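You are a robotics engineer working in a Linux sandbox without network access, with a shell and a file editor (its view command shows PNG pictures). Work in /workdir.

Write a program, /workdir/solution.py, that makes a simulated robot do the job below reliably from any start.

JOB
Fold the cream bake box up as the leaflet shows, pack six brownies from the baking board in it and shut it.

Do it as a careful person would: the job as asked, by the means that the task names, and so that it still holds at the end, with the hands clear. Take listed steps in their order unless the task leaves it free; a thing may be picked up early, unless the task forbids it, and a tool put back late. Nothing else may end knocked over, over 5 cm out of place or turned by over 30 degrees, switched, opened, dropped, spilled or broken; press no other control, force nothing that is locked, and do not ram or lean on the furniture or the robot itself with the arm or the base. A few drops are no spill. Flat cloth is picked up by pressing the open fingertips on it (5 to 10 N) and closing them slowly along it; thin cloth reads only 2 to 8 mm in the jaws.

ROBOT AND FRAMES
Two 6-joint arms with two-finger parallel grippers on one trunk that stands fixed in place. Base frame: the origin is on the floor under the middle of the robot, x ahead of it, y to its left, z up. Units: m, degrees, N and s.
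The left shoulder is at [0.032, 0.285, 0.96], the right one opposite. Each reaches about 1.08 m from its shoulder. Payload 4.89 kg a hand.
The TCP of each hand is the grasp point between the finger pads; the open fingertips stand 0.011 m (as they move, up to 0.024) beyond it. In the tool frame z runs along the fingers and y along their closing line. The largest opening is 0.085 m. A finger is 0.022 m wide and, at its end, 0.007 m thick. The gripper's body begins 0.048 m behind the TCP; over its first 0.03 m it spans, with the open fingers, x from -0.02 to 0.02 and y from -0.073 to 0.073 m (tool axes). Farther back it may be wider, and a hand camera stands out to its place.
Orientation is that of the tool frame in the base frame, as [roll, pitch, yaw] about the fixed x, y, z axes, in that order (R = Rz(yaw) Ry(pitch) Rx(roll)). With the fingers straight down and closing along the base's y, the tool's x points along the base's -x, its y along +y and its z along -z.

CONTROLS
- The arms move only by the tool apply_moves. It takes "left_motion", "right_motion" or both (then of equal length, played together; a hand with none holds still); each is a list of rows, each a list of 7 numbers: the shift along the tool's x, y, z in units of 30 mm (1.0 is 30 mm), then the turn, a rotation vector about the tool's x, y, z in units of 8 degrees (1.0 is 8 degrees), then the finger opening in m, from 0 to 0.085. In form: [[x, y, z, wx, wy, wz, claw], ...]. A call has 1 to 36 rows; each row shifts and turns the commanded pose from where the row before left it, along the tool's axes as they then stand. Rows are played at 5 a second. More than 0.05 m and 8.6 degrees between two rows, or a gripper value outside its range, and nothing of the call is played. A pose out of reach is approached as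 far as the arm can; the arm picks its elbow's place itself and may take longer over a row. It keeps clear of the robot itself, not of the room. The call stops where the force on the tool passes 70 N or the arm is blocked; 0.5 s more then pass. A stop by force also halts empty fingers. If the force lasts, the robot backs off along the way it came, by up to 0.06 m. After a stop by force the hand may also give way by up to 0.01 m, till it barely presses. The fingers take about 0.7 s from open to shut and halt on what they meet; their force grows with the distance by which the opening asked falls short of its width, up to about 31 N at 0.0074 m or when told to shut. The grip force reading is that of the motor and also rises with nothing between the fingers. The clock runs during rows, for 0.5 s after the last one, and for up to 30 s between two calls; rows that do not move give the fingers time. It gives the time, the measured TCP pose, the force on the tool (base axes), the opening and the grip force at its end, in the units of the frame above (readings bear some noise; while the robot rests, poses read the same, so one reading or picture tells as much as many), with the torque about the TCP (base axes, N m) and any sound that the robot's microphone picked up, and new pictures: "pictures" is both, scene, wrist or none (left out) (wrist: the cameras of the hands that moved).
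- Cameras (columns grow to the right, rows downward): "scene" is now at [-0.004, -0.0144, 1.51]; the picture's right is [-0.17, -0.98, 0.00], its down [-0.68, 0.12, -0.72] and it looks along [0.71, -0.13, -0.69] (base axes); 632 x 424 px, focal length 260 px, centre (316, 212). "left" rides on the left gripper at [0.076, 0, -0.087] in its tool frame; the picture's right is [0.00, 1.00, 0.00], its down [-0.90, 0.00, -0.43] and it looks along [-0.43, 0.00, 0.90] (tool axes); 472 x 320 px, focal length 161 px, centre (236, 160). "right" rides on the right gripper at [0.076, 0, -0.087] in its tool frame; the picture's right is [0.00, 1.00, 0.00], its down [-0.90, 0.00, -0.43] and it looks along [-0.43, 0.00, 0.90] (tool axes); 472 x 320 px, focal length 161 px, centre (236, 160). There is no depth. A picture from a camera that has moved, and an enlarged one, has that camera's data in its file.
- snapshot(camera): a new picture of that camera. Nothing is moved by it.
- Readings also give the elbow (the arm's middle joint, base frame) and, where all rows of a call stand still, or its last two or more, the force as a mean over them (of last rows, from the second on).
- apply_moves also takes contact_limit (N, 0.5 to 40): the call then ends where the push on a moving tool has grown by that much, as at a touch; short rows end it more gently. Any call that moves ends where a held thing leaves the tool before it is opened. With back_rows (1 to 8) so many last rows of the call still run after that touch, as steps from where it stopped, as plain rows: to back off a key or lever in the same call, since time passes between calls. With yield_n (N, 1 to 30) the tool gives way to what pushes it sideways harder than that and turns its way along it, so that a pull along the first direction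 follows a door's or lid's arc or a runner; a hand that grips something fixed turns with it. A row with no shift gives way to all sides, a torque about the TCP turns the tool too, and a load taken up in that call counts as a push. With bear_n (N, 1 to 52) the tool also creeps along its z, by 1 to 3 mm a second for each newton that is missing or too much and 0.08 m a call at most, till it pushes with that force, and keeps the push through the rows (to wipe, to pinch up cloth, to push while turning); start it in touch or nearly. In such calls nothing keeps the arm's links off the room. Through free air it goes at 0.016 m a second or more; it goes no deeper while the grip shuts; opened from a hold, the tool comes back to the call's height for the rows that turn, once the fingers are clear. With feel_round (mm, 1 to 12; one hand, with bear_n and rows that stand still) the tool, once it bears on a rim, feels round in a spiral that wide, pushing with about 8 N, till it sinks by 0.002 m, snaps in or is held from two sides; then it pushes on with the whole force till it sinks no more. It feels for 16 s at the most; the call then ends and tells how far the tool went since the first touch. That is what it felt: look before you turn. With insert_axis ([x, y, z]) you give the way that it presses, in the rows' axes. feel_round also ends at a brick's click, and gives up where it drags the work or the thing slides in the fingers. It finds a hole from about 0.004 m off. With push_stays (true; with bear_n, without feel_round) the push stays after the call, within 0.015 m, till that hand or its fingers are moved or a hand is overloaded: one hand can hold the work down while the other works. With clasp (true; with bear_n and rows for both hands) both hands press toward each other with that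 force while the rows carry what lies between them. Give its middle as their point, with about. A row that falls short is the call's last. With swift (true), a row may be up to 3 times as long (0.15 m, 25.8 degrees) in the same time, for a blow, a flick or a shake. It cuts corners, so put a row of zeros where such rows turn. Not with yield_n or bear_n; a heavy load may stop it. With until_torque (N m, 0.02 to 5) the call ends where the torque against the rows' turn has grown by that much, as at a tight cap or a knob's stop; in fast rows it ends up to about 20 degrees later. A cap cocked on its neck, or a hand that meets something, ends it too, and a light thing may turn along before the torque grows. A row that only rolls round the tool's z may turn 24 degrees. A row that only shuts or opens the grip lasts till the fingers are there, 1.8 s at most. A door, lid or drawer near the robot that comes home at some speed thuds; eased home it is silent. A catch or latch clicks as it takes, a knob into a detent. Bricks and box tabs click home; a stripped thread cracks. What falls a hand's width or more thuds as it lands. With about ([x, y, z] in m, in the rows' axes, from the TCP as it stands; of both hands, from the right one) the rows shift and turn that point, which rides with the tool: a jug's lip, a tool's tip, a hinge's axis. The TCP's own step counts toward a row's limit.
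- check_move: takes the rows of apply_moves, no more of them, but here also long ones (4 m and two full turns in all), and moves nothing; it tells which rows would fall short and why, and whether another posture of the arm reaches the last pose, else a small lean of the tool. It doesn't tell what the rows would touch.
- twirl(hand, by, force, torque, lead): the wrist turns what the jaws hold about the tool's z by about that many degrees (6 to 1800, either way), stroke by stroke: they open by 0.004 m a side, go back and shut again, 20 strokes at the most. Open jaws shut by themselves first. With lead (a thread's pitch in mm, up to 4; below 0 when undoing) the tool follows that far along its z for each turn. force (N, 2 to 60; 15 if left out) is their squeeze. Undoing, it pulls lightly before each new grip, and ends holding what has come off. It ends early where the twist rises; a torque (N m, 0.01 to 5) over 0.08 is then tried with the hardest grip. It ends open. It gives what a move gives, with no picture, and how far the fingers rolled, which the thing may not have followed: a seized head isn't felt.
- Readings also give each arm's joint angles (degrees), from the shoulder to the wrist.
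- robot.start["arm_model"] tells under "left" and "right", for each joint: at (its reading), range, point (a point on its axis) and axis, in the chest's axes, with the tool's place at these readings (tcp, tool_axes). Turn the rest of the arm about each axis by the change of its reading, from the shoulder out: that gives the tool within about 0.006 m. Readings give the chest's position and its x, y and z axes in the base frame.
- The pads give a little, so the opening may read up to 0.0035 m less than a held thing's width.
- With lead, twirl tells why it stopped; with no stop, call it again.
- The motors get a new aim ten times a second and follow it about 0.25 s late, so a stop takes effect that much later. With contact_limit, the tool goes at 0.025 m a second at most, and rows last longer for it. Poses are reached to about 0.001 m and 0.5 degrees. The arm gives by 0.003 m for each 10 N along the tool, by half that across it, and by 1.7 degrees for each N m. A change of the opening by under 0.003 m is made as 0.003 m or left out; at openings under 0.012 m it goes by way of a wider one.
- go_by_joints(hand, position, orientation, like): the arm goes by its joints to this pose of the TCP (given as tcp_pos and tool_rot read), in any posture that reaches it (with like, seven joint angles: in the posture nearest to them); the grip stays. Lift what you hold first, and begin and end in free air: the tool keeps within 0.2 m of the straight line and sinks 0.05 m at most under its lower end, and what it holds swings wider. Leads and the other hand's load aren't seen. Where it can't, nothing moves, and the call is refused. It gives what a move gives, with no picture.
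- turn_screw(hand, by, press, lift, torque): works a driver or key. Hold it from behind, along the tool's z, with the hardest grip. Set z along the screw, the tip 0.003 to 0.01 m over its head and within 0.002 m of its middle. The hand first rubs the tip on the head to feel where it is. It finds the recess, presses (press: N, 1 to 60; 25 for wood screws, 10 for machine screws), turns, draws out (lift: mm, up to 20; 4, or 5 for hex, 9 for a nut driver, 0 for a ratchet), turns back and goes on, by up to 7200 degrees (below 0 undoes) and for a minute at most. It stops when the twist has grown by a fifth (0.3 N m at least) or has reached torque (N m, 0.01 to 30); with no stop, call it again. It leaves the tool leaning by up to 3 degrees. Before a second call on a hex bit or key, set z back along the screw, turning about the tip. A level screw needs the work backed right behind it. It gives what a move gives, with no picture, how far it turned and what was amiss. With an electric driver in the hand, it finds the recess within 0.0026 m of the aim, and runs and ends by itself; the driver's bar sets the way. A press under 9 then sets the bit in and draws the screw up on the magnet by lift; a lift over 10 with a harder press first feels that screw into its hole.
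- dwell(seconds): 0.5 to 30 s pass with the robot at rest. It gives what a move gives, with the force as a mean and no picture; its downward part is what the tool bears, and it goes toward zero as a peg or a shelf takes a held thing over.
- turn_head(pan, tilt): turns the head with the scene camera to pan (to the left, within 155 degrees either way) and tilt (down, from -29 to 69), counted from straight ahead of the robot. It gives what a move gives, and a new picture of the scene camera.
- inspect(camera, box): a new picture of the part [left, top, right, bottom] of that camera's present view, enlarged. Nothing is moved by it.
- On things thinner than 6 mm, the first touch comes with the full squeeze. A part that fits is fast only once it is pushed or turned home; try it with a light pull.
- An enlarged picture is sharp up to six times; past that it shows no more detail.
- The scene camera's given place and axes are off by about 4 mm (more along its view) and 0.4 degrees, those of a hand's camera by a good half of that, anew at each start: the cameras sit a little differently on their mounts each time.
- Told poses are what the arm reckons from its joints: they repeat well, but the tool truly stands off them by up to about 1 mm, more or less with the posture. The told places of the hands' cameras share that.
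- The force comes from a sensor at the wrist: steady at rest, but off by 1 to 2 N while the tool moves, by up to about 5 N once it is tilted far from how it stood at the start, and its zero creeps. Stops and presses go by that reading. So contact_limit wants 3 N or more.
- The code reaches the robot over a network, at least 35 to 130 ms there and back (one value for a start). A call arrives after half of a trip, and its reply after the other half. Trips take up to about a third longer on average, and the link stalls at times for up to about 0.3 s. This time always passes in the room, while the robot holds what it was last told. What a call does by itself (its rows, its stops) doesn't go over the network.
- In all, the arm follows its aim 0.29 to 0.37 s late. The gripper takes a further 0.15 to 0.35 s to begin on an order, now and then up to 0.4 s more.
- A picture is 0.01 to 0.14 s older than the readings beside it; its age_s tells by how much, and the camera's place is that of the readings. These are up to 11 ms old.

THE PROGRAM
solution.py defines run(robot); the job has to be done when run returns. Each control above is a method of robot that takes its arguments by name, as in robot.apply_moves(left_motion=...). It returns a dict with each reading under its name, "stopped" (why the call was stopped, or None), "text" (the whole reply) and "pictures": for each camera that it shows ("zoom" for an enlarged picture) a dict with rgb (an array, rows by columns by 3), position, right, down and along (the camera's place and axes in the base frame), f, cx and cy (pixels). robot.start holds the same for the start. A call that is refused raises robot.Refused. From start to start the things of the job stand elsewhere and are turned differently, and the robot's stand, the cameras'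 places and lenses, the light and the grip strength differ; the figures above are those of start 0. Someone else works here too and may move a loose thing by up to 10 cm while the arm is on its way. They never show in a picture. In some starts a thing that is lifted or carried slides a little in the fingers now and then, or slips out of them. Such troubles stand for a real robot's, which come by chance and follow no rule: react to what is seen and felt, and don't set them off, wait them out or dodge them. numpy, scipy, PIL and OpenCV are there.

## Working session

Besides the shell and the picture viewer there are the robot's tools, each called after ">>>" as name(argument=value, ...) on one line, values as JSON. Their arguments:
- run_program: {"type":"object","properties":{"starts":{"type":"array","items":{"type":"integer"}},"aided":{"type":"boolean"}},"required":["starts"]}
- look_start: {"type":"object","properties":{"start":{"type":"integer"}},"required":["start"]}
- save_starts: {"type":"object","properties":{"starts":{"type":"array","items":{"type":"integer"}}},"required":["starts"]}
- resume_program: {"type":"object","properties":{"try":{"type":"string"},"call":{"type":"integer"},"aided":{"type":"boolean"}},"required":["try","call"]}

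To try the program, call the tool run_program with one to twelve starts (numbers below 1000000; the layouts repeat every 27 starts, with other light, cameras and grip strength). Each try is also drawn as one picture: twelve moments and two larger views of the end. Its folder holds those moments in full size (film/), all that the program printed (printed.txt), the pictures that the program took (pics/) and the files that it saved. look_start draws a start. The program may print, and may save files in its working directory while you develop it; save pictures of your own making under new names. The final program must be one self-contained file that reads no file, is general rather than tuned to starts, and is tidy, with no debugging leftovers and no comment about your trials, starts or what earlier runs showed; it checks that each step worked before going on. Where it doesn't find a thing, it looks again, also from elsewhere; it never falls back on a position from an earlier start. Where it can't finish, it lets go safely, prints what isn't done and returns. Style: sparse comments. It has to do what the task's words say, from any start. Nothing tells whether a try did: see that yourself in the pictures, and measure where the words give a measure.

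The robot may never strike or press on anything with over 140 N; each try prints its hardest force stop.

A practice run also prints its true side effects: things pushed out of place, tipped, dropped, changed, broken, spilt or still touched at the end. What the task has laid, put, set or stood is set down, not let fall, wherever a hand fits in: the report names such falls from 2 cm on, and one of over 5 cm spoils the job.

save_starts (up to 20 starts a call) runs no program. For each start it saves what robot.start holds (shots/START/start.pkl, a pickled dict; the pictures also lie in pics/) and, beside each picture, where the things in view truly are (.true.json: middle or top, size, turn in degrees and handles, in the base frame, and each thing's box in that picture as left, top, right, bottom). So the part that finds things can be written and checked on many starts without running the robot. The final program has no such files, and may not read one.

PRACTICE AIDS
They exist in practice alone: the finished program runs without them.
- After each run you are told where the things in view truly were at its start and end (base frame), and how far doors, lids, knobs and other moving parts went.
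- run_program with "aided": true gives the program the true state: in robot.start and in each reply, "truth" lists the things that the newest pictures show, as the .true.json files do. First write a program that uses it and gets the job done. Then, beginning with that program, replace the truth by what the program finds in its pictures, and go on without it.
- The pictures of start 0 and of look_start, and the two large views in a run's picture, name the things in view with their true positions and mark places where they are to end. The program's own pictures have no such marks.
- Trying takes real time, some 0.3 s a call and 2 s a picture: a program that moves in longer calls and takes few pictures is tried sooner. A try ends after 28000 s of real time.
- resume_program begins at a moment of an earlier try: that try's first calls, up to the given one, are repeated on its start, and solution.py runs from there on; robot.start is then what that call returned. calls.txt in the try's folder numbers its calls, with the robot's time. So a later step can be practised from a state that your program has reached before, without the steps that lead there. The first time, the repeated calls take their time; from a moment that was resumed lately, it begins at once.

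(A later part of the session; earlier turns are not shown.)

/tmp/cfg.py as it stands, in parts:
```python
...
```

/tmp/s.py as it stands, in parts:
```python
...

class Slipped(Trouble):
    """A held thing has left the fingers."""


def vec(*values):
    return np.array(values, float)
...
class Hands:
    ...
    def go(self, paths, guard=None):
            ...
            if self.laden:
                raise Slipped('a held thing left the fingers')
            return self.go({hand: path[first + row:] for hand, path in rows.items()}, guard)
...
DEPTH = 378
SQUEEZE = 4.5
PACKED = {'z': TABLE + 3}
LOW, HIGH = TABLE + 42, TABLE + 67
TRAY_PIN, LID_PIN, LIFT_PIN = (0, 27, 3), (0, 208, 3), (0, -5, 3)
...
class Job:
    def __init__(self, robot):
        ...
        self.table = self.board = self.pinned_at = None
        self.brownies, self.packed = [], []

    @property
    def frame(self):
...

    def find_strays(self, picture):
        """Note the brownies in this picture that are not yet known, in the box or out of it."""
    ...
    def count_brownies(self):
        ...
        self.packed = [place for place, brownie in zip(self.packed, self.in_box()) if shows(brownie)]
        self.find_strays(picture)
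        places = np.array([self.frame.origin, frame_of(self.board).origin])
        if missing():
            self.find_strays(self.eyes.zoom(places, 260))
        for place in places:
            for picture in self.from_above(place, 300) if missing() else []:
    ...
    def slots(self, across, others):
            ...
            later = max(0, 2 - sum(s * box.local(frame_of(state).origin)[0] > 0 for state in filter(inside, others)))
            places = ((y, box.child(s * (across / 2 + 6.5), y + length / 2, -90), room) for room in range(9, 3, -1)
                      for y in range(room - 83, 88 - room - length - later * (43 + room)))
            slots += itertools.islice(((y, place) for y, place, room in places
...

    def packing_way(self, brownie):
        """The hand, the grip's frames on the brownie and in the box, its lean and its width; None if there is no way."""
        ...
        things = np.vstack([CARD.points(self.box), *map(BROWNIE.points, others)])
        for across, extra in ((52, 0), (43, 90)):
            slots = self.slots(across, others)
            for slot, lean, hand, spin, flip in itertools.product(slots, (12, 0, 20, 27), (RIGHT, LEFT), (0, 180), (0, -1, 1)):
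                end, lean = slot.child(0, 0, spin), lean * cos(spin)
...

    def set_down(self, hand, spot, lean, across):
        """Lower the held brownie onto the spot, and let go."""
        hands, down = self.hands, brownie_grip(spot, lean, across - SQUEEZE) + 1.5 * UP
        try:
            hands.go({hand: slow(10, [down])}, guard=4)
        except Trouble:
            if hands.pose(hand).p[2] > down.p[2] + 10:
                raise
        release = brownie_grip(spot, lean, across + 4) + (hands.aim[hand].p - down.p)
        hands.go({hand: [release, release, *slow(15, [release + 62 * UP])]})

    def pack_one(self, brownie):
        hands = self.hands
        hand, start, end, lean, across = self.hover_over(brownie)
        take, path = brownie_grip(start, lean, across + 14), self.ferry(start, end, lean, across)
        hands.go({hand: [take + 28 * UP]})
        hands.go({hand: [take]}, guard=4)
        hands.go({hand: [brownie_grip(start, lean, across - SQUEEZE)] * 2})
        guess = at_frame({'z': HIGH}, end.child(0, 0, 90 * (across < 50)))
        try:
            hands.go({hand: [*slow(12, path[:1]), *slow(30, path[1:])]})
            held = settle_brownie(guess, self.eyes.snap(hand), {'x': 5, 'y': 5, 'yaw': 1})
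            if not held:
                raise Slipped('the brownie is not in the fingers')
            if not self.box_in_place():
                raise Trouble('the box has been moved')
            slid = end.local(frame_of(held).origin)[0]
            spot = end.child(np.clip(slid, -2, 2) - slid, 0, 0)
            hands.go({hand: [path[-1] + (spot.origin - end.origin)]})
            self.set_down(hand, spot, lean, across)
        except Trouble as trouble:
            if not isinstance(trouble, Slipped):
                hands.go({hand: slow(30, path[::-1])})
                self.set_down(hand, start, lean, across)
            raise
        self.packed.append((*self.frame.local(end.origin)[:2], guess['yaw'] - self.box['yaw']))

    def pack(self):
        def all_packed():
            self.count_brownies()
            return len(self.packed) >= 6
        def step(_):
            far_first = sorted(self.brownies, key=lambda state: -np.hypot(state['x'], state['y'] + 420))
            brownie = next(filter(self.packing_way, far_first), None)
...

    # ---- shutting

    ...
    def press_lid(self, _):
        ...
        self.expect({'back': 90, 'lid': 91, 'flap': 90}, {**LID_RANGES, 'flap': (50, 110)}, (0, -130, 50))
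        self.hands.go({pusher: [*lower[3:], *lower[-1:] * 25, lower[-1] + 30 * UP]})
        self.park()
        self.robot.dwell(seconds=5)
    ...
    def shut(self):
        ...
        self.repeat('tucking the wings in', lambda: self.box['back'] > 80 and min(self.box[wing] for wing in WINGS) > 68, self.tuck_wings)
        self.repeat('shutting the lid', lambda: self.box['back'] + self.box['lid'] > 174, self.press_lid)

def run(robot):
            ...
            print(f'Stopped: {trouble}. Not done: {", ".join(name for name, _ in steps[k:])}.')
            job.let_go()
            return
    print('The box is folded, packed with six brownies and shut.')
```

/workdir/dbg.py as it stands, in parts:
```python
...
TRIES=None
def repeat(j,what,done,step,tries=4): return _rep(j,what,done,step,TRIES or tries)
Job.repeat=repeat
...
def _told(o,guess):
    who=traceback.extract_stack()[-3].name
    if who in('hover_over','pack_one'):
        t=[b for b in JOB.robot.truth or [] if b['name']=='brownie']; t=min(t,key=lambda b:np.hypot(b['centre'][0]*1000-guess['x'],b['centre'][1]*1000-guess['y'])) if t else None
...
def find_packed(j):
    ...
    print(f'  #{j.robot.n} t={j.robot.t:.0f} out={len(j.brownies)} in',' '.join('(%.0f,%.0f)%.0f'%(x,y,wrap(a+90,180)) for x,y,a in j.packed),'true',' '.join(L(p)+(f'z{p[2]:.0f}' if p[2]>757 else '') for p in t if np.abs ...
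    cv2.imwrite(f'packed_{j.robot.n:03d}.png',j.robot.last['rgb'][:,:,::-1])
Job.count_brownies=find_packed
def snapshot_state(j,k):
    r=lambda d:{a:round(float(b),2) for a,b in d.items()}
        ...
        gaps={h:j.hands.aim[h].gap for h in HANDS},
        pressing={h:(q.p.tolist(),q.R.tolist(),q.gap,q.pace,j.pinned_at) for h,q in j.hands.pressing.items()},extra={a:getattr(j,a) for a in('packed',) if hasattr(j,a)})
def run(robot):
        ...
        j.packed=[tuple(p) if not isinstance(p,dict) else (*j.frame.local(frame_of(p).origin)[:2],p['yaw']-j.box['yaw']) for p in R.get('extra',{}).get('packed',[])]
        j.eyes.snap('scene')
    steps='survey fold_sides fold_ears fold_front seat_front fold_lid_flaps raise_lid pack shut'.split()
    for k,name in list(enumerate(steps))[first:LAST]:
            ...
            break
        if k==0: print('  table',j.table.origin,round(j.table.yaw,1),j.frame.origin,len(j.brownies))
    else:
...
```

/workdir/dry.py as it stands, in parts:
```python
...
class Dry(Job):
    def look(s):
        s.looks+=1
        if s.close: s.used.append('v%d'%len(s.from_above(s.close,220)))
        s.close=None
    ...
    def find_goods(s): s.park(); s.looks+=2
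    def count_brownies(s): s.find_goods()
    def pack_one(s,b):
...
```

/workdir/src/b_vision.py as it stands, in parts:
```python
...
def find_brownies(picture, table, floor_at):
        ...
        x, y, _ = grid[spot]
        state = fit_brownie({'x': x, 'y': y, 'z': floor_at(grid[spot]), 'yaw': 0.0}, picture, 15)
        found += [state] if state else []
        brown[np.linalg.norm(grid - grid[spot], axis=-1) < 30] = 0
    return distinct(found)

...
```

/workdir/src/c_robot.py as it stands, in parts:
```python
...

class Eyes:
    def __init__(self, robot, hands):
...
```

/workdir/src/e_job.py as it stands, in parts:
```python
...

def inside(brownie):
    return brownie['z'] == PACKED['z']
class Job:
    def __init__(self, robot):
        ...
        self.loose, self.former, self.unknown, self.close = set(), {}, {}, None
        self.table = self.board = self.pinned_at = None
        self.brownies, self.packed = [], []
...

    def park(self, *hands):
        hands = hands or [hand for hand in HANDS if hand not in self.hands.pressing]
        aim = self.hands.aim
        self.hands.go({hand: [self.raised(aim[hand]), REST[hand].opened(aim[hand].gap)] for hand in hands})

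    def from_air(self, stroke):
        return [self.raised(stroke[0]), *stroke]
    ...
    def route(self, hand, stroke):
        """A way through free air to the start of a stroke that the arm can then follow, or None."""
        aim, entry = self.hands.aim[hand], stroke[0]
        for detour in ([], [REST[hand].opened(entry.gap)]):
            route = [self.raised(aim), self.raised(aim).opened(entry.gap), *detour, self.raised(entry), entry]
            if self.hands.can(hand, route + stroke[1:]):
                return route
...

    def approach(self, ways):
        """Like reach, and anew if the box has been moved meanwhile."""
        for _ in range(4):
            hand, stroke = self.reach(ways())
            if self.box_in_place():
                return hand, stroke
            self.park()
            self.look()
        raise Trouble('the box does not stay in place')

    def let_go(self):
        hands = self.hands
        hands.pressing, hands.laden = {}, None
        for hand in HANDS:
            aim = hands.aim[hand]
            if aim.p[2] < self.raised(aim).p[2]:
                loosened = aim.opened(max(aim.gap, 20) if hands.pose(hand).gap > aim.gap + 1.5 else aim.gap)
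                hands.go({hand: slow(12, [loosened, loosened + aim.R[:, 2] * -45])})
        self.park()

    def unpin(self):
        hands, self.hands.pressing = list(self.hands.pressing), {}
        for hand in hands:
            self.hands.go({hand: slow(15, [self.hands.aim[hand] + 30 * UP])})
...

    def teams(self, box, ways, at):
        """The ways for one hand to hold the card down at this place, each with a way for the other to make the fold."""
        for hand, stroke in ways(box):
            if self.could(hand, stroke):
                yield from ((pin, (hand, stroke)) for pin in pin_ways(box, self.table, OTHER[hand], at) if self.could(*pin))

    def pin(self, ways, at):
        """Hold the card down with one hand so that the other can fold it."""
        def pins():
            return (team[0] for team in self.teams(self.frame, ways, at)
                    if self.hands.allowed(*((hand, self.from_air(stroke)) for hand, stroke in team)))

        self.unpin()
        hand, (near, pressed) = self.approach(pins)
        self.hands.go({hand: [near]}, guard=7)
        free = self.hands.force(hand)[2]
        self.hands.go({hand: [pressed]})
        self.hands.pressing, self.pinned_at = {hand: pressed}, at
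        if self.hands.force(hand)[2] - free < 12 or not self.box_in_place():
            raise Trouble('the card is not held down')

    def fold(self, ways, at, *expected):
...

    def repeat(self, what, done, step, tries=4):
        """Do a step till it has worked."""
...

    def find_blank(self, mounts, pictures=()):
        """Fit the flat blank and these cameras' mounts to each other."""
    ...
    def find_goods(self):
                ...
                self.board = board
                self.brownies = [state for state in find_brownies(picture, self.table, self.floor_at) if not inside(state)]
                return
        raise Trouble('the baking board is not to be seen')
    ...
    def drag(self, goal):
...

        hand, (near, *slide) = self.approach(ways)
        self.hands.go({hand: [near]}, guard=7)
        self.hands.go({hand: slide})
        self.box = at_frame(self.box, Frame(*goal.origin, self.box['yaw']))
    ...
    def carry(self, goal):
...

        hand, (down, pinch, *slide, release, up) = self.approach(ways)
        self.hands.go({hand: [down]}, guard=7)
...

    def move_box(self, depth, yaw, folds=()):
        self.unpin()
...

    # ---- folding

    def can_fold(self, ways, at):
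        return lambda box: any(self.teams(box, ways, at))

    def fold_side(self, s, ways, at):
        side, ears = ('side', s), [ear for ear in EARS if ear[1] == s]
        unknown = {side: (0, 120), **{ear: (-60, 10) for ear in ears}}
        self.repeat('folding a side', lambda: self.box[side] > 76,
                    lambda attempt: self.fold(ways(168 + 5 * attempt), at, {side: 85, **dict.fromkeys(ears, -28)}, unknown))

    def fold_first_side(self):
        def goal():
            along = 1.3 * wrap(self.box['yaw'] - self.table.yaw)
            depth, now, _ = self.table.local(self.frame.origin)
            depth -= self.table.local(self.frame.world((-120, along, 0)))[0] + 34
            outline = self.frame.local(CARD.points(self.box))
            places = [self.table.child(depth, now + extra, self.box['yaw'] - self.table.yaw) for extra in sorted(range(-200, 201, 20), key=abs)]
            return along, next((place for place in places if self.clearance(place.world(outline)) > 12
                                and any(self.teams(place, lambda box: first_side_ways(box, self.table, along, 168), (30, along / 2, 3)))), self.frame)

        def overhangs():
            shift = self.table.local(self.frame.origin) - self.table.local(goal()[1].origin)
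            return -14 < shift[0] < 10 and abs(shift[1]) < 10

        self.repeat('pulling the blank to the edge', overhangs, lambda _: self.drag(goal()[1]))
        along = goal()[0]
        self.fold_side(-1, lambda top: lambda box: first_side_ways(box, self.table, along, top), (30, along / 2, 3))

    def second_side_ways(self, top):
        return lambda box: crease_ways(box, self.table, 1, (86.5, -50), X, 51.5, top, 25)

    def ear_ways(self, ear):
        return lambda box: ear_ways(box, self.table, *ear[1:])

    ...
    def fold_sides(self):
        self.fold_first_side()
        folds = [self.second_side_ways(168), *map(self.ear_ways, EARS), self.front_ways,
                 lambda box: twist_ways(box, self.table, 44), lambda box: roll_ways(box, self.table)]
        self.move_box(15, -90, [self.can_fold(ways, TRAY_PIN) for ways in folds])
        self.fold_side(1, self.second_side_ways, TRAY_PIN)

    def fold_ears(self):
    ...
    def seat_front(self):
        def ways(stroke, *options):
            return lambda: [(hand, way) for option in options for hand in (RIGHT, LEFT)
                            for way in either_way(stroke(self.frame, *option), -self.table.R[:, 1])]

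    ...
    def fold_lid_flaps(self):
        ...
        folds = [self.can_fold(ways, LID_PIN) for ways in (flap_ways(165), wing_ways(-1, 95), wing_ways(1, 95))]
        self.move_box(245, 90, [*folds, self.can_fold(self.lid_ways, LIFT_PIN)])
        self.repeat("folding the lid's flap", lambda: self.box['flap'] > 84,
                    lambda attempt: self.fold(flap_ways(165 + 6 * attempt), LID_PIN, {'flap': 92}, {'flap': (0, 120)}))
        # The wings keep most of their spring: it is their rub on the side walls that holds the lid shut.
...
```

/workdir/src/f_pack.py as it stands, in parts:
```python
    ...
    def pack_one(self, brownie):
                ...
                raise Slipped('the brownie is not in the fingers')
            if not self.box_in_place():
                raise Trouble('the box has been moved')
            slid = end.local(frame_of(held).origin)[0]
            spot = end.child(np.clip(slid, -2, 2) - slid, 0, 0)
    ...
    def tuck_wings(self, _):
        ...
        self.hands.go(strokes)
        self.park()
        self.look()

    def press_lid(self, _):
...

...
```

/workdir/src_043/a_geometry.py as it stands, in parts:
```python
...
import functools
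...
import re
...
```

```bash
cd /workdir && cp -r src src_044 && cat > /tmp/e.py <<'EOF'
from ed import *
sub('a','import functools\n','import contextlib\nimport functools\n')
# --- hands
sub('c','''class Eyes:''','''    def way_home(self, hand, start, gap):
        """From start to the rest pose; round the longer way where the shorter would wind the wrist to its end."""
        rest = REST[hand].opened(gap)
        midway = between(start, rest, np.inf, Rotation.from_matrix(start.R.T @ rest.R).magnitude() * 30 + 1e-6)[0]
        unwound = self.arms[hand].forward((self.joints(hand) + self.rest_joints[hand]) / 2)[1]
        return [rest] if np.trace(midway.R.T @ unwound) > 1 else [Pose(midway.p, unwound, gap), rest]

    def swing_home(self, hand):
        """Go to the rest pose joint by joint."""
        self.reply = self.robot.go_by_joints(hand=hand, position=(REST[hand].p / 1000).tolist(), orientation=[180, 0, 180],
                                             like=np.insert(self.rest_joints[hand], 2, 0).tolist())
        self.aim[hand] = self.pose(hand).opened(self.aim[hand].gap)


class Eyes:''')
sub('c','''guard)


    def way_home''','''guard)

    def way_home''')
sub('c','''        midway = between(start, rest, np.inf, Rotation.from_matrix(start.R.T @ rest.R).magnitude() * 30 + 1e-6)[0]
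''','''        midway = start.R @ Rotation.from_rotvec(Rotation.from_matrix(start.R.T @ rest.R).as_rotvec() / 2).as_matrix()
''')
sub('c','''        return [rest] if np.trace(midway.R.T @ unwound) > 1 else [Pose(midway.p, unwound, gap), rest]
''','''        return [rest] if np.trace(midway.T @ unwound) > 1 else [Pose((start.p + rest.p) / 2, unwound, gap), rest]
''')
cut('e','    def park(self','    def from_air','''    def park(self, *hands):
        ups = {hand: self.raised(self.hands.aim[hand]) for hand in hands or HANDS if hand not in self.hands.pressing}
        self.hands.go({hand: [up, *self.hands.way_home(hand, up, up.gap)] for hand, up in ups.items()})

''')
cut('e','        aim, entry = self.hands.aim[hand], stroke[0]','            if self.hands.can','''        up, entry = self.raised(self.hands.aim[hand]), stroke[0]
        for detour in ([], self.hands.way_home(hand, up, entry.gap)):
            route = [up, up.opened(entry.gap), *detour, self.raised(entry), entry]
''')
cut('e','    def approach(self','    def unpin','''    def approach(self, ways):
        """Like reach, and make sure that the box has not been moved meanwhile."""
        way = self.reach(ways)
        self.check_box()
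        return way

    def let_go(self):
        """Open any hold, draw the hands back along their fingers and bring them to rest."""
        hands = self.hands
        hands.pressing, hands.laden = {}, None
        for hand in HANDS:
            aim = hands.aim[hand]
            if aim.p[2] < self.raised(aim).p[2]:
                loosened = aim.opened(max(aim.gap, 20) if hands.pose(hand).gap > aim.gap + 1.5 else aim.gap)
                with contextlib.suppress(Trouble):
                    hands.go({hand: slow(12, [loosened, loosened + aim.R[:, 2] * -45])})
        for hand in HANDS:
            try:
                self.park(hand)
            except Trouble:
                hands.swing_home(hand)

''')
cut('e','    def teams(self','        self.hands.go({hand: [near]}, guard=7)','''    def teams(self, box, ways, at):
        """The ways for one hand to hold the card down at this place that let the other make the fold."""
        for hand, stroke in ways(box):
            if self.could(hand, stroke):
                for holder, pin in pin_ways(box, self.table, OTHER[hand], at):
                    if self.could(holder, pin) and self.hands.allowed((holder, self.from_air(pin)), (hand, self.from_air(stroke))):
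                        yield holder, pin

    def can_fold(self, ways, at):
        return lambda box: any(self.teams(box, ways, at))

    def pin(self, ways, at):
        """Hold the card down with one hand so that the other can fold it; first move the box if it stands badly."""
        self.unpin()
        if self.stand and not (self.stands_well() and any(self.teams(self.frame, ways, at))):
            self.move_box(*self.stand, [self.can_fold(ways, at)])
        hand, (near, pressed) = self.approach(self.teams(self.frame, ways, at))
''')
sub('e','''        if self.hands.force(hand)[2] - free < 12 or not self.box_in_place():
            raise Trouble('the card is not held down')
''','''        if self.hands.force(hand)[2] - free < 12:
            raise Trouble('the card is not held down')
        self.check_box()
''')
sub('e','''    def can_fold(self, ways, at):
        return lambda box: any(self.teams(box, ways, at))

    def fold_side''','''    def fold_side''')
sub('e','tries=4):','tries=5):')
sub('e','''    def find_blank(self''','''    def check_box(self):
        if not self.box_in_place():
            raise Trouble('the box has been moved')

    def find_blank(self''')
sub('e','self.table = self.board = self.pinned_at = None','self.table = self.board = self.stand = self.pinned_at = None')
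sub('e','self.approach(ways)\n        self.hands.go({hand: [near]}, guard=7)\n        self.hands.go({hand: slide})','self.approach(ways())\n        self.hands.go({hand: [near]}, guard=7)\n        self.hands.go({hand: slide})')
sub('e','release, up) = self.approach(ways)','release, up) = self.approach(ways())')
cut('e','    def move_box(self','    # ---- folding','''    def stands_well(self):
        depth, yaw = self.stand
        return abs(self.table.local(self.frame.origin)[0] - depth) < 15 and abs(wrap(self.box['yaw'] - self.table.yaw - yaw)) < 8

    def move_box(self, depth, yaw, folds=()):
        """Stand the box so far from the table's edge and turned so."""
        self.unpin()
        self.find_goods()
        self.stand, goal = (depth, yaw), self.station(depth, yaw, folds)
        self.repeat('moving the box', lambda: apart(self.box, at_frame(self.box, goal)) < 12, lambda _: self.carry(goal))

''')
cut('e','    def fold_side(self','    def second_side_ways','''    def fold_side(self, s, ways, at):
        side, ears = ('side', s), [ear for ear in EARS if ear[1] == s]
        self.fold(ways, at, {side: 85, **dict.fromkeys(ears, -28)}, {side: (0, 120), **dict.fromkeys(ears, (-60, 10))})

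    def fold_first_side(self, attempt):
        """Pull the blank to the table's edge till a side overhangs it, and fold that side."""
        yaw, outline = wrap(self.box['yaw'] - self.table.yaw), self.frame.local(CARD.points(self.box))
        along = 1.3 * yaw
        at = 30, along / 2, 3

        def ways(box):
            return first_side_ways(box, self.table, along, overbend(attempt))

        def overhangs():
            shift = self.table.local(self.frame.origin) - self.table.local(goal.origin)
            return -14 < shift[0] < 10 and abs(shift[1]) < 10

        self.unpin()
        depth, now, _ = self.table.local(self.frame.origin)
        depth -= self.table.local(self.frame.world((-120, along, 0)))[0] + 34
        places = [self.table.child(depth, now + extra, yaw) for extra in sorted(range(-200, 201, 20), key=abs)]
        places = [place for place in places if self.clearance(place.world(outline)) > 12]
        goal = next(filter(self.can_fold(ways, at), places), None)
        if not goal:
            raise Trouble('there is no room for the blank')
        self.repeat('pulling the blank to the edge', overhangs, lambda _: self.drag(goal))
        self.fold_side(-1, ways, at)

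''')
sub('e','''def inside(brownie):''','''def overbend(attempt):
    return min(168 + 5 * attempt, 178)


def inside(brownie):''')
sub('e','''        self.fold_first_side()
''','''        self.repeat('folding a side', lambda: self.box['side', -1] > 76, self.fold_first_side)
''')
sub('e','''        self.fold_side(1, self.second_side_ways, TRAY_PIN)
''','''        self.repeat('folding a side', lambda: self.box['side', 1] > 76,
                    lambda attempt: self.fold_side(1, self.second_side_ways(overbend(attempt)), TRAY_PIN))
''')
sub('e','''            return lambda: [(hand, way) for option in options for hand in (RIGHT, LEFT)
                            for way in''','''            return [(hand, way) for option in options for hand in (RIGHT, LEFT)
                    for way in''')
sub('e',"flap_ways(165 + 6 * attempt)","flap_ways(overbend(attempt) - 3)")
sub('e',"""        self.move_box(245, 90, [*folds, self.can_fold(self.lid_ways, LIFT_PIN)])""","""        self.move_box(245, 90, folds)""")
sub('f','self.approach(push_ways)','self.approach(push_ways())')
sub('f','''        if not self.box_in_place():
            raise Trouble('the box has been moved')
        self.expect''','''        self.check_box()
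        self.expect''')
EOF
python3 /tmp/e.py; grep -n "approach(" src/*.py
```

```text
src/e_job.py:133:    def approach(self, ways):
src/e_job.py:177:        hand, (near, pressed) = self.approach(self.teams(self.frame, ways, at))
src/e_job.py:394:        hand, (near, *slide) = self.approach(ways())
src/e_job.py:414:        hand, (down, pinch, *slide, release, up) = self.approach(ways())
src/e_job.py:509:            hand, (near, *rest) = self.approach(ways)
src/f_pack.py:186:        pusher, (touch, first, *lower) = self.approach(push_ways())
```

```bash
cd /workdir && cat > /tmp/e.py <<'EOF'
from ed import *
cut('f','    def find_strays(self','    def count_brownies','''    def note_packed(self, brownie):
        self.packed.append((*self.frame.local(frame_of(brownie).origin)[:2], brownie['yaw'] - self.box['yaw']))

    def find_strays(self, picture):
        """Note the missing brownies that this picture shows, in the box or out of it."""
        for brownie in self.in_box() + self.brownies:
            picture.strike_out(brownie)
        self.brownies += find_brownies(picture, self.table, self.floor_at)[:6 - len(self.brownies) - len(self.packed)]

''')
sub('f','''        self.find_strays(picture)
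        places''','''        if missing():
            self.find_strays(picture)
        places''')
sub('f','''for room in range(9, 3, -1)
                      for y in range(room - 83, 88 - room - length - later * (43 + room)))''','''for room in range(9, 2, -1)
                      for y in range(FLAP_ROOM, 83 - length - later * (43 + room)))''')
sub('e','SQUEEZE = 4.5\n','SQUEEZE = 4.5\nFLAP_ROOM = -69\n')
sub('f','''    def packing_way(self, brownie):''','''    def packing_way(self, brownie, widths=(52, 43)):''')
sub('f','''        for across, extra in ((52, 0), (43, 90)):
            slots = self.slots(across, others)
''','''        for across in widths:
            slots, extra = self.slots(across, others), 90 * (across < 50)
''')
cut('f','    def set_down(self','    # ---- shutting','''    def set_down(self, hand, spot, lean, across):
        """Lower the held brownie onto the spot, and open the jaws."""
        hands, down = self.hands, brownie_grip(spot, lean, across - SQUEEZE) + 1.5 * UP
        try:
            hands.go({hand: slow(10, [down])}, guard=4)
        except Trouble:
            if hands.pose(hand).p[2] > down.p[2] + 13:
                raise
        hands.go({hand: [brownie_grip(spot, lean, across + 4) + (hands.aim[hand].p - down.p)] * 2})

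    def straighten(self, hand, slot, across):
        """Look at the brownie between the open jaws; if it has slid in them, shift it to its slot."""
        brownie = at_frame(PACKED, slot.child(0, 0, 90 * (across < 50)))
        seen = settle_brownie(brownie, self.eyes.snap(hand), {'x': 6, 'y': 6, 'yaw': 2})
        off = slot.local(frame_of(seen).origin)[0] if seen else 0
        if abs(off) > 4:
            loose = self.hands.aim[hand]
            tight, shift = loose.opened(across - SQUEEZE), -off * slot.R[:, 0]
            self.hands.go({hand: [tight, tight, *slow(3, [tight + shift]), loose + shift, loose + shift]})
        return brownie

    def draw_out(self, hand):
        self.hands.go({hand: slow(15, [self.hands.aim[hand] + 62 * UP])})

    def pack_one(self, brownie):
        hands = self.hands
        hand, start, end, lean, across = self.hover_over(brownie)
        take, path = brownie_grip(start, lean, across + 14), self.ferry(start, end, lean, across)
        hands.go({hand: [take + 28 * UP]})
        hands.go({hand: [take]}, guard=4)
        hands.go({hand: [brownie_grip(start, lean, across - SQUEEZE)] * 2})
        hands.go({hand: [*slow(12, path[:1]), *slow(30, path[1:])]})
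        held = at_frame({'z': HIGH}, end.child(0, 0, 90 * (across < 50)))
        if not settle_brownie(held, self.eyes.snap(hand), {'x': 5, 'y': 5, 'z': 6, 'yaw': 1}):
            raise Trouble('the brownie is not in the fingers')
        try:
            self.check_box()
            self.set_down(hand, end, lean, across)
        except Trouble:
            hands.go({hand: slow(30, path[::-1])})
            self.set_down(hand, start, lean, across)
            self.draw_out(hand)
            raise
        self.note_packed(self.straighten(hand, end, across))
        self.draw_out(hand)

    def pack(self):
        def all_packed():
            self.count_brownies()
            return len(self.packed) >= 6

        def step(_):
            in_turn = sorted(self.brownies, key=lambda state: (not inside(state), -np.hypot(state['x'], state['y'] + 420)))
            for brownie, widths in itertools.product(filter(inside, in_turn), [(52, 43)]):
                if self.packing_way(brownie):
                    return self.pack_one(brownie)
                if self.frame.local(BROWNIE.points(brownie))[:, 1].min() > FLAP_ROOM - 6:
                    return self.note_packed(brownie)
            for width, brownie in itertools.product((52, 43), in_turn):
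                if self.packing_way(brownie, [width]):
                    return self.pack_one(brownie)
            raise Trouble('no brownie that can be packed is to be seen')

        self.move_box(125, 90)
        self.repeat('packing', all_packed, step, 16)

''')
sub('f','''            for brownie, widths in itertools.product(filter(inside, in_turn), [(52, 43)]):
''','''            for brownie in filter(inside, in_turn):
''')
sub('f','''key=lambda state: (not inside(state), -np.hypot(state['x'], state['y'] + 420)))''','''key=lambda state: -np.hypot(state['x'], state['y'] + 420))''')
sub('f','''        self.hands.go({pusher: [*lower[3:], *lower[-1:] * 25, lower[-1] + 30 * UP]})
''','''        self.hands.go({pusher: [*lower[3:], *lower[-1:] * 25]})
        self.lid_home = self.hands.pose(pusher).p[2] - lower[-1].p[2] < 11
        self.hands.go({pusher: slow(8, [lower[-1] + 30 * UP])})
''')
sub('f',"lambda: self.box['back'] + self.box['lid'] > 174","lambda: self.lid_home and self.box['back'] + self.box['lid'] > 172")
sub('e',"        self.brownies, self.packed = [], []\n","        self.brownies, self.packed = [], []\n        self.lid_home = False\n")
sub('f','''            job.let_go()
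            return''','''            with contextlib.suppress(Trouble, robot.Refused):
                job.let_go()
            return''')
sub('a','''class Slipped(Trouble):
    """A held thing has left the fingers."""


''','')
sub('c',"raise Slipped(","raise Trouble(")
# dev layer
sub('dbg.py',"if who in('hover_over','pack_one'):","if who in('hover_over','pack_one','straighten'):")
sub('dbg.py',"def repeat(j,what,done,step,tries=4)","def repeat(j,what,done,step,tries=5)")
sub('dbg.py',"def snapshot_state(j,k):",'''_draw=Hands.go
def go2(h,paths,guard=None):
    r=_draw(h,paths,guard)
    if traceback.extract_stack()[-2].name=='press_lid' and max(map(len,paths.values()))>25:
        hand=next(iter(paths)); print(f'  #{h.robot.n} home short={h.pose(hand).p[2]-h.aim[hand].p[2]:.1f} F={h.force(hand)}')
    return r
Hands.go=go2
def snapshot_state(j,k):''')
sub('dbg.py',"for a in('packed',)","for a in('packed','stand')")
sub('dbg.py',"        j.eyes.snap('scene')\n","        j.eyes.snap('scene'); j.stand=R.get('extra',{}).get('stand',{2:(15,-90),3:(15,-90),4:(15,-90),5:(150,0),6:(245,90),7:(245,90),8:(125,90)}.get(first))\n")
sub('dry.py',"s.from_above(s.close,220)","s.from_above(s.frame.world(s.close),220)")
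EOF
python3 /tmp/e.py; grep -n "Slipped" src/*; export OMP_NUM_THREADS=1; timeout 560 python3 dry.py 15 25 20 26 14 1 2>&1 | tail -12
```

```text
packing: no brownie that can be packed is to be seen; trying again
packing: no brownie that can be packed is to be seen; trying again
packing: no brownie that can be packed is to be seen; trying again
packing: no brownie that can be packed is to be seen; trying again
packing: no brownie that can be packed is to be seen; trying again
packing: no brownie that can be packed is to be seen; trying again
packing: no brownie that can be packed is to be seen; trying again
packing: no brownie that can be packed is to be seen; trying again
packing: no brownie that can be packed is to be seen; trying again
packing: no brownie that can be packed is to be seen; trying again
15 |l r l @0 l l r|r l l l r r|r r r r v1|@0 l r1|@0 l2 l r r r l|l r|@0 l2 r12(33,-47) r12(-32,-48) r12(32,5) r12(-32,4) FAIL pack: Trouble('packing did not work') t=555 looks=97 cpu=33 
1 |l r l @140 l l r|r l l l r r|r r r r v1|@40 l r1|@40 l2 l r r r l|l r|@40 l2 r20(33,-47) r12(-32,-48) r12(32,5) r12(-32,4) r12(32,57) r12(-32,56)|l r l r r l2 r2 v1 t=680 looks=74 cpu=6 
```

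```bash
cd /workdir && cat > /tmp/d.py <<'EOF'
import sys; sys.path.insert(0,'/workdir')
exec(open('dry.py').read().split("if __name__")[0])
_pw=Job.packing_way
def pw(s,b,widths=(52,43)):
    w=_pw(s,b,widths)
    if not w and len(s.packed)==4 and not getattr(s,'said',0):
        s.said=1
        others=[x for x in s.brownies+s.in_box() if x is not b]; things=np.vstack([CARD.points(s.box),*map(BROWNIE.points,others)])
        for slot in s.slots(52,others):
            print(s.frame.local(slot.origin),[(lean,spin,round(hand_gap(brownie_grip(slot.child(0,0,spin),lean*cos(spin),56),things),1),[h for h in HANDS if s.hands.could(h,[brownie_grip(slot.child(0,0,spin),lean*cos(spin),56)])]) for lean in (12,0,20,27) for spin in(0,180)])
        print({k:v for k,v in s.box.items()})
        raise RuntimeError
    return w
Job.packing_way=pw
one(15)
EOF
OMP_NUM_THREADS=1 python3 /tmp/d.py
```

```text
[32.5 56.5  3. ] [(12, 0, np.float64(1.8), ['left', 'right']), (12, 180, np.float64(1.8), ['left', 'right']), (0, 0, np.float64(4.2), ['left', 'right']), (0, 180, np.float64(4.2), ['left', 'right']), (20, 0, np.float64(-1.3), ['left', 'right']), (20, 180, np.float64(-1.3), ['left', 'right']), (27, 0, np.float64(-5.6), ['left', 'right']), (27, 180, np.float64(-5.6), ['left', 'right'])]
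[-32.5  56.5   3. ] [(12, 0, np.float64(1.8), ['left', 'right']), (12, 180, np.float64(1.8), ['left', 'right']), (0, 0, np.float64(4.2), ['left', 'right']), (0, 180, np.float64(4.2), ['left', 'right']), (20, 0, np.float64(-1.3), ['left', 'right']), (20, 180, np.float64(-1.3), ['left', 'right']), (27, 0, np.float64(-5.6), ['left', 'right']), (27, 180, np.float64(-5.6), ['left', 'right'])]
{'x': np.float64(741.0), 'y': np.float64(40.0), 'z': 740.0, 'yaw': 90, 'front': 90, 'top': 90, 'inner': 90, 'back': 22, 'lid': 0, 'flap': 92, ('side', -1): 90, ('wing', -1): 46, ('ear', -1, -1): 90, ('ear', -1, 1): 90, ('side', 1): 90, ('wing', 1): 46, ('ear', 1, -1): 90, ('ear', 1, 1): 90}
15 |l r l @0 l l r|r l l l r r|r r r r v1|@0 l r1|@0 l2 l r r r l|l r|@0 l2 r12(33,-47) r12(-32,-48) r12(32,5) r12(-32,4) FAIL pack: RuntimeError() t=522 looks=61 cpu=9 
```

```bash
cd /workdir && sed -i 's/^        print({k:v.*/        print([(round(x["x"]),round(x["y"]),round(x["yaw"])) for x in s.brownies],b,widths)/; s/^            print(s.frame.local(slot.origin).*/            print(s.frame.local(slot.origin))/; s/if not w and len(s.packed)==4 and not getattr(s,.said.,0):/if not w and len(s.packed)==4:/; s/        raise RuntimeError/        s.n=getattr(s,"n",0)+1; assert s.n<4/' /tmp/d.py; OMP_NUM_THREADS=1 python3 /tmp/d.py 2>&1 | grep -v "^  " | cut -c1-200
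```

```text
Traceback (most recent call last):
AssertionError
[32.5 56.5  3. ]
[-32.5  56.5   3. ]
[(1028, -274, 103), (1011, -200, 98)] {'x': 1028.0, 'y': -274.0, 'z': 750.0, 'yaw': 103.0} [52]
[32.5 56.5  3. ]
[-32.5  56.5   3. ]
[(1028, -274, 103), (1011, -200, 98)] {'x': 1010.9999999999999, 'y': -200.0, 'z': 750.0, 'yaw': 98.0} [52]
[32.5 56.5  3. ]
[-32.5  56.5   3. ]
[(1028, -274, 103), (1011, -200, 98)] {'x': 1028.0, 'y': -274.0, 'z': 750.0, 'yaw': 103.0} [43]
[32.5 56.5  3. ]
[-32.5  56.5   3. ]
[(1028, -274, 103), (1011, -200, 98)] {'x': 1010.9999999999999, 'y': -200.0, 'z': 750.0, 'yaw': 98.0} [43]
15 |l r l @0 l l r|r l l l r r|r r r r v1|@0 l r1|@0 l2 l r r r l|l r|@0 l2 r12(33,-47) r12(-32,-48) r12(32,5) r12(-32,4) FAIL pack: AssertionError() t=522 looks=61 cpu=9 
```

```bash
cd /workdir && cat > /tmp/e.py <<'EOF'
from ed import *
sub('f','for room in range(9, 2, -1)','for room in range(7, 1, -1)')
sub('f','''    def packing_way(self, brownie, widths=(52, 43)):''','''    def packing_way(self, brownie):''')
sub('f','''        for across in widths:
            slots, extra = self.slots(across, others), 90 * (across < 50)
''','''        for across, extra in ((52, 0), (43, 90)):
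            slots = self.slots(across, others)
''')
cut('f','            in_turn = sorted','            raise Trouble(\'no brownie','''            for brownie in sorted(self.brownies, key=lambda state: (not inside(state), -np.hypot(state['x'], state['y'] + 420))):
                if self.packing_way(brownie):
                    return self.pack_one(brownie)
                if inside(brownie) and self.frame.local(BROWNIE.points(brownie))[:, 1].min() > FLAP_ROOM - 6:
                    return self.note_packed(brownie)
''')
EOF
python3 /tmp/e.py; export OMP_NUM_THREADS=1; timeout 560 python3 dry.py 2>&1 | sed -E 's/\(-?[0-9]+,-?[0-9]+\)//g; s/ t=.*cpu=[0-9]+//' | sort -n | cut -c1-170
```

```text
0 |l r l @0 l l r|r l l l r r|r r r r v1|@0 l r1|@0 l2 l r r r l|l r|@0 l2 r12 r12 r12 r12 r12 r12|l r l r r l r2 v1 
1 |l r l @140 l l r|r l l l r r|r r r r v1|@40 l r1|@40 l2 l r r r l|l r|@40 l2 r20 r12 r12 r12 r12 r12|l r l r r l2 r2 v1 
2 |l r l @0 l l r|r l l l r r|r r r r v1|@0 l r1|@0 l2 l r r r l|l r|@0 l2 r12 r12 r12 r12 r12 r12|l r l r r l r2 v1 
3 |l r l @140 l1 l r|r l l l r r|r r r r v1|@60 l r1|@60 l l r r r l|l r|@60 l r12 r12 r12 r12 r12 r12|l r l r r l r2 v1 
4 |l r l @20 l l r|r l l l r r|r r r r v1|@0 l r1|@0 l16 l r r r l|l r|@0 l2 r12 r12 r12 r12 r12 r12|l r l r r l2 r2 v1 
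5 |l l r @40 l l r|r l l l r r|r r r r v1|@0 l r1|@0 l2 l r r r l|l r|@0 l2 r12 r12 r12 r12 r12 r12|l r l r r l r2 v1 
6 |l r l @60 l1 l r|r l l l r r|r r r r v1|@0 l r1|@0 l2 l r r r l|l r|@0 l2 r12 r12 r12 r12 r12 r12|l r l r r l r2 v1 
7 |l r l @20 l l r|r l l l r r|r r r r v1|@0 l r1|@0 l2 l r r r l|l r|@0 l2 r12 r12 r12 r12 r12 r12|l r l r r l r2 v1 
8 |l l r1 @100 l l r|r l l l r r|r r r r v1|@20 l r1|@20 l l r r r l|l r|@20 l2 r12 r12 r12 r12 r12 r12|l r l r r l r2 v1 
9 |l r l @0 l l r|r l l l r r|r r r r v1|@0 l r1|@0 l2 l r r r l|l r|@0 l2 r12 r12 r12 r12 r12 r12|l r l r r l r2 v1 
10 |l r l @60 l l r|r l l l r r|r r r r v1|@20 l r1|@20 l16 l r r r l|l r|@20 l2 r20 r12 r12 r12 r12 r12|l r l r r l2 r2 v1 
11 |l r l @180 l1 l r|r l l l r r|r r r r v1|@100 l r1|@80 l l r r r l|l r|@80 l r12 r12 r12 r12 r12 r12|l r l r r l r2 v1 front:arms-18
12 |l r l @140 l1 l r|r l l l r r|r r r r v1|@120 l r1|@100 l l r r r l|l r|@100 l r20 r12 r12 r12 r12 r12|l r l r r l r2 v1 
13 |l l r @140 l l r|r l l l r r|r r r r v1|@100 l r1|@100 l l r r r l|l r|@100 l r20 r12 r12 r12 r12 r12|l r l r r l r2 v1 
14 |l r l @200 l l r|r l l l r r|r2 r l1 l1 r1 v1|@180 l r|@160 l r l l r r l|r l2|@160 l l12 r12 l12 r12 l12 r12|r l3 l r l r r1 v1 sides:leaflet-33 e_lid:leaflet-49 shu
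15 |l r l @0 l l r|r l l l r r|r r r r v1|@0 l r1|@0 l2 l r r r l|l r|@0 l2 r20* r20* r12 r12 r0 r0|l r l r r l r2 v1 
16 |l r l @140 l1 l r|r l l l r r|r r r r v1|@80 l r1|@60 l l r r r l|l r|@60 l r12 r12 r12 r12 r12 r12|l r l r r l r2 v1 
17 |l r l @120 l1 l r|r l l l r r|r r r r v1|@60 l r1|@60 l2 l r r r l|l r|@40 l2 r12* r12* r12 r12 r0 r0|l r l r r l2 r2 v1 
18 |l r l @80 l1 l r|r l l l r r|r r r r v1|@0 l r1|@0 l2 l r r r l|l r|@0 l2 r12 r12 r12 r12 r12 r12|l r l r r l r2 v1 
19 |l r l @20 l l r|r l l l r r|r r r r v1|@0 l r1|@0 l2 l r r r l|l r|@0 l2 r12 r12 r12 r12 r12 r12|l r l r r l r2 v1 
20 |l r l1 @120 l l r|r l l l r r|r r r r v1|@80 l r1|@80 l l r r r l|l r|@60 l r12 r12 r12 r12 r12 r12|l r l r r l r2 v1 
21 |l r l @40 l1 l r|r l l l r r|r r r r v1|@0 l r1|@0 l2 l r r r l|l r|@0 l2 r12 r12 r12 r12 r12 r12|l r l r r l r2 v1 
22 |l r l @60 l1 l r|r l l l r r|r r r r v1|@0 l r1|@0 l16 l r r r l|l r|@0 l2 r12 r12 r12 r12 r12 r12|l r l r r l2 r2 v1 
23 |l r l @0 l l r|r l l l r r|r r r r v1|@0 l r1|@0 l2 l r r r l|l r|@0 l2 r12 r12 r12 r12 r12 r12|l r l r r l r2 v1 
24 |l r l @0 l l r|r l l l r r|r r r r v1|@0 l r1|@0 l16 l r r r l|l r|@0 l2 r12 r12 r12 r12 r12 r12|l r l r r l2 r2 v1 
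25 |l r l @20 l l r|r l l l r r|r r r r v1|@0 l r1|@0 l2 l r r r l|l r|@0 l2 r12 r12 r12 r12 r12 r12|l r l r r l r2 v1 
26 |l r l @180 l1 l r|r l l l r r|r r r r v1|@80 l r1|@80 l l r r r l|l r|@80 l r12 r12 r12 r12 r12 r12|l r l r r l r2 v1 front:arms-18
```

```bash
cd /workdir && python3 - <<'EOF'
for run in('043_start20','044_start20'):
  for l in open(f'runs/{run}/states.txt'):
    R=eval(l); print(R['k'],round(R['box']['x']),round(R['box']['y']),[round(v) for k,v in R['board'].items()],[(round(b['x']),round(b['y']),round(b['z'])) for b in R['brownies']])
EOF
python3 -c "
import pickle; L=pickle.load(open('/workdir/layouts.pkl','rb')); print(L[20]['board'],L[20]['edge'])"
```

```text
1 795 205 [830, -153, 740, -44, 0, 0, 0, 0, 0, 0, 0, 0, 0, 0, 0, 0, 0, 0] [(854, -174, 750), (796, -234, 750), (858, -62, 750), (912, -115, 750), (798, -120, 750), (741, -180, 750)]
2 632 142 [830, -153, 740, -44, 0, 0, 0, 0, 0, 0, 0, 0, 0, 0, 0, 0, 0, 0] [(854, -174, 750), (796, -234, 750), (798, -120, 750), (857, -61, 750), (912, -115, 750), (740, -179, 750)]
3 633 142 [830, -153, 740, -44, 0, 0, 0, 0, 0, 0, 0, 0, 0, 0, 0, 0, 0, 0] [(854, -174, 750), (796, -234, 750), (798, -120, 750), (857, -61, 750), (912, -115, 750), (740, -179, 750)]
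4 634 144 [830, -153, 740, -44, 0, 0, 0, 0, 0, 0, 0, 0, 0, 0, 0, 0, 0, 0] [(854, -174, 750), (796, -234, 750), (798, -120, 750), (857, -61, 750), (912, -115, 750), (740, -179, 750)]
5 766 120 [830, -153, 740, -44, 0, 0, 0, 0, 0, 0, 0, 0, 0, 0, 0, 0, 0, 0] [(854, -174, 750), (796, -234, 750), (799, -120, 750), (857, -62, 750), (741, -180, 750), (912, -115, 750)]
6 860 241 [830, -153, 740, -44, 0, 0, 0, 0, 0, 0, 0, 0, 0, 0, 0, 0, 0, 0] [(854, -174, 750), (858, -62, 750), (796, -234, 750), (740, -180, 750), (912, -115, 750), (798, -120, 750), (690, 52, 740)]
1 795 205 [830, -153, 740, -44, 0, 0, 0, 0, 0, 0, 0, 0, 0, 0, 0, 0, 0, 0] [(853, -174, 750), (795, -234, 750), (857, -62, 750), (798, -120, 750), (912, -116, 750), (740, -180, 750)]
2 633 142 [830, -153, 740, -44, 0, 0, 0, 0, 0, 0, 0, 0, 0, 0, 0, 0, 0, 0] [(853, -174, 750), (795, -234, 750), (740, -180, 750), (857, -61, 750), (798, -120, 750), (912, -115, 750)]
3 635 142 [830, -153, 740, -44, 0, 0, 0, 0, 0, 0, 0, 0, 0, 0, 0, 0, 0, 0] [(853, -174, 750), (795, -234, 750), (740, -180, 750), (857, -61, 750), (798, -120, 750), (912, -115, 750)]
4 637 144 [830, -153, 740, -44, 0, 0, 0, 0, 0, 0, 0, 0, 0, 0, 0, 0, 0, 0] [(853, -174, 750), (795, -234, 750), (740, -180, 750), (857, -61, 750), (798, -120, 750), (912, -115, 750)]
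5 765 119 [830, -153, 740, -44, 0, 0, 0, 0, 0, 0, 0, 0, 0, 0, 0, 0, 0, 0] [(853, -174, 750), (795, -234, 750), (857, -62, 750), (798, -120, 750), (912, -115, 750), (740, -180, 750)]
6 859 238 [830, -153, 740, -44, 0, 0, 0, 0, 0, 0, 0, 0, 0, 0, 0, 0, 0, 0] [(853, -174, 750), (857, -62, 750), (740, -180, 750), (795, -234, 750), (912, -116, 750), (798, -120, 750), (689, 52, 740)]
{'x': np.float64(825.0), 'y': np.float64(-146.66666666666666), 'z': 740.0, 'yaw': -45.0} (np.float64(610.1785635579815), np.float64(205.84574291498242), np.float64(740.0), np.float64(-0.013793103448277666))
```

```bash
cd /workdir && cat > /tmp/e.py <<'EOF'
from ed import *
sub('b','''        state = fit_brownie({'x': x, 'y': y, 'z': floor_at(grid[spot]), 'yaw': 0.0}, picture, 15)
''','''        state = fit_brownie({'x': x, 'y': y, 'z': floor_at(grid[spot]), 'yaw': 0.0}, picture, 15)
        if state and floor_at(frame_of(state).origin) != state['z']:
            state = fit_brownie({**state, 'z': floor_at(frame_of(state).origin)}, picture, 15)
''')
sub('e','''                self.brownies = [state for state in find_brownies(picture, self.table, self.floor_at) if not inside(state)]
''','''                picture.brown[picture.cover(CARD.polygons(self.box))] = 0
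                self.brownies = find_brownies(picture, self.table, self.floor_at)[:6 - len(self.packed)]
''')
sub('f','''        self.find_goods()
        picture = self.eyes.zoom(''','''        self.park()
        picture = self.eyes.zoom(''')
sub('f','''        if missing():
            self.find_strays(picture)
''','''        self.find_goods()
        if missing():
            self.find_strays(picture)
''')
sub('dbg.py',"    cv2.imwrite(f'packed_{j.robot.n:03d}.png',j.robot.last['rgb'][:,:,::-1])\n","")
sub('dbg.py',"        if k==0: print('  table'","        if len(j.brownies)+len(j.packed)!=6 and k<7: print('  brownies?',len(j.brownies))\n        if k==0: print('  table'")
EOF
python3 /tmp/e.py; grep -n "def count_brownies" -A32 src/f_pack.py; V=0 bash dev.sh 9
```

```text
15:    def count_brownies(self):
16-        """Make sure of the brownies in the box and on the board, and look farther for any that are missing."""
17-        def shows(brownie):
18-            top = top_of(brownie)
19-            top = top[CARD.first_hit(self.box, picture.eye, top)[0] > 1]
20-            return len(top) < 10 or picture.read(picture.brown, top).mean() > 0.45
21-
22-        def missing():
23-            return len(self.brownies) + len(self.packed) < 6
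24-
25-        self.park()
26-        picture = self.eyes.zoom(self.frame.world([(x, y, 0) for x, y in rectangle(-90, 90, -90, 90)]), 90)
27-        self.packed = [place for place, brownie in zip(self.packed, self.in_box()) if shows(brownie)]
28-        self.find_goods()
29-        if missing():
30-            self.find_strays(picture)
31-        places = np.array([self.frame.origin, frame_of(self.board).origin])
32-        if missing():
33-            self.find_strays(self.eyes.zoom(places, 260))
34-        for place in places:
35-            for picture in self.from_above(place, 300) if missing() else []:
36-                self.find_strays(picture)
37-
38-    def slots(self, across, others):
39-        """The next free place in each half of the box for a brownie that is held across this width."""
40-        box, length, slots = self.frame, 95 - across, []
41-        taken = np.vstack([*map(BROWNIE.points, others), box.world([(0, 200, 0)])])
42-        for s in (1, -1):
43-            later = max(0, 2 - sum(s * box.local(frame_of(state).origin)[0] > 0 for state in filter(inside, others)))
44-            places = ((y, box.child(s * (across / 2 + 6.5), y + length / 2, -90), room) for room in range(7, 1, -1)
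45-                      for y in range(FLAP_ROOM, 83 - length - later * (43 + room)))
46-            slots += itertools.islice(((y, place) for y, place, room in places
47-                                       if gap_to(taken, at_frame(self.box, place), (length, across)) >= room), 1)
```

```bash
cd /workdir && cat > /tmp/e.py <<'EOF'
from ed import *
cut('f','        def step(_):\n            for brownie in sorted','        self.move_box(125','''        def turn_of(brownie):
            tried = any(apart({**brownie, 'yaw': 0}, {**other, 'yaw': 0}) < 15 for other in failures[:-1])
            return tried, not inside(brownie), -np.hypot(brownie['x'], brownie['y'] + 420)

        def may_stay(brownie):
            return (inside(brownie) and self.frame.local(BROWNIE.points(brownie))[:, 1].min() > FLAP_ROOM - 6
                    and any(fit_brownie(brownie, picture, 10) for picture in self.from_above(frame_of(brownie).origin, 180)))

        def step(_):
            for brownie in sorted(self.brownies, key=turn_of):
                if self.packing_way(brownie):
                    failures.append(brownie)
                    self.pack_one(brownie)
                    return failures.pop()
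                if may_stay(brownie):
                    return self.note_packed(brownie)
            raise Trouble('no brownie that can be packed is to be seen')

        failures = []
''')
sub('f','''            tried = any(apart({**brownie, 'yaw': 0}, {**other, 'yaw': 0}) < 15 for other in failures[:-1])
            return tried, not''','''            tries = sum(np.hypot(brownie['x'] - other['x'], brownie['y'] - other['y']) < 15 for other in failures)
            return tries // 2, not''')
EOF
python3 /tmp/e.py; OMP_NUM_THREADS=1 python3 dry.py 15 | cut -c1-200; V=0 bash dev.sh 9
```

```text
15 |l r l @0 l l r|r l l l r r|r r r r v1|@0 l r1|@0 l2 l r r r l|l r|@0 l2 r20*(28,-43) r20*(-28,-43) r12(32,11) r12(-32,10) r0(32,61) r0(-32,60)|l r l r r l r2 v1 t=677 looks=74 cpu=8 
```

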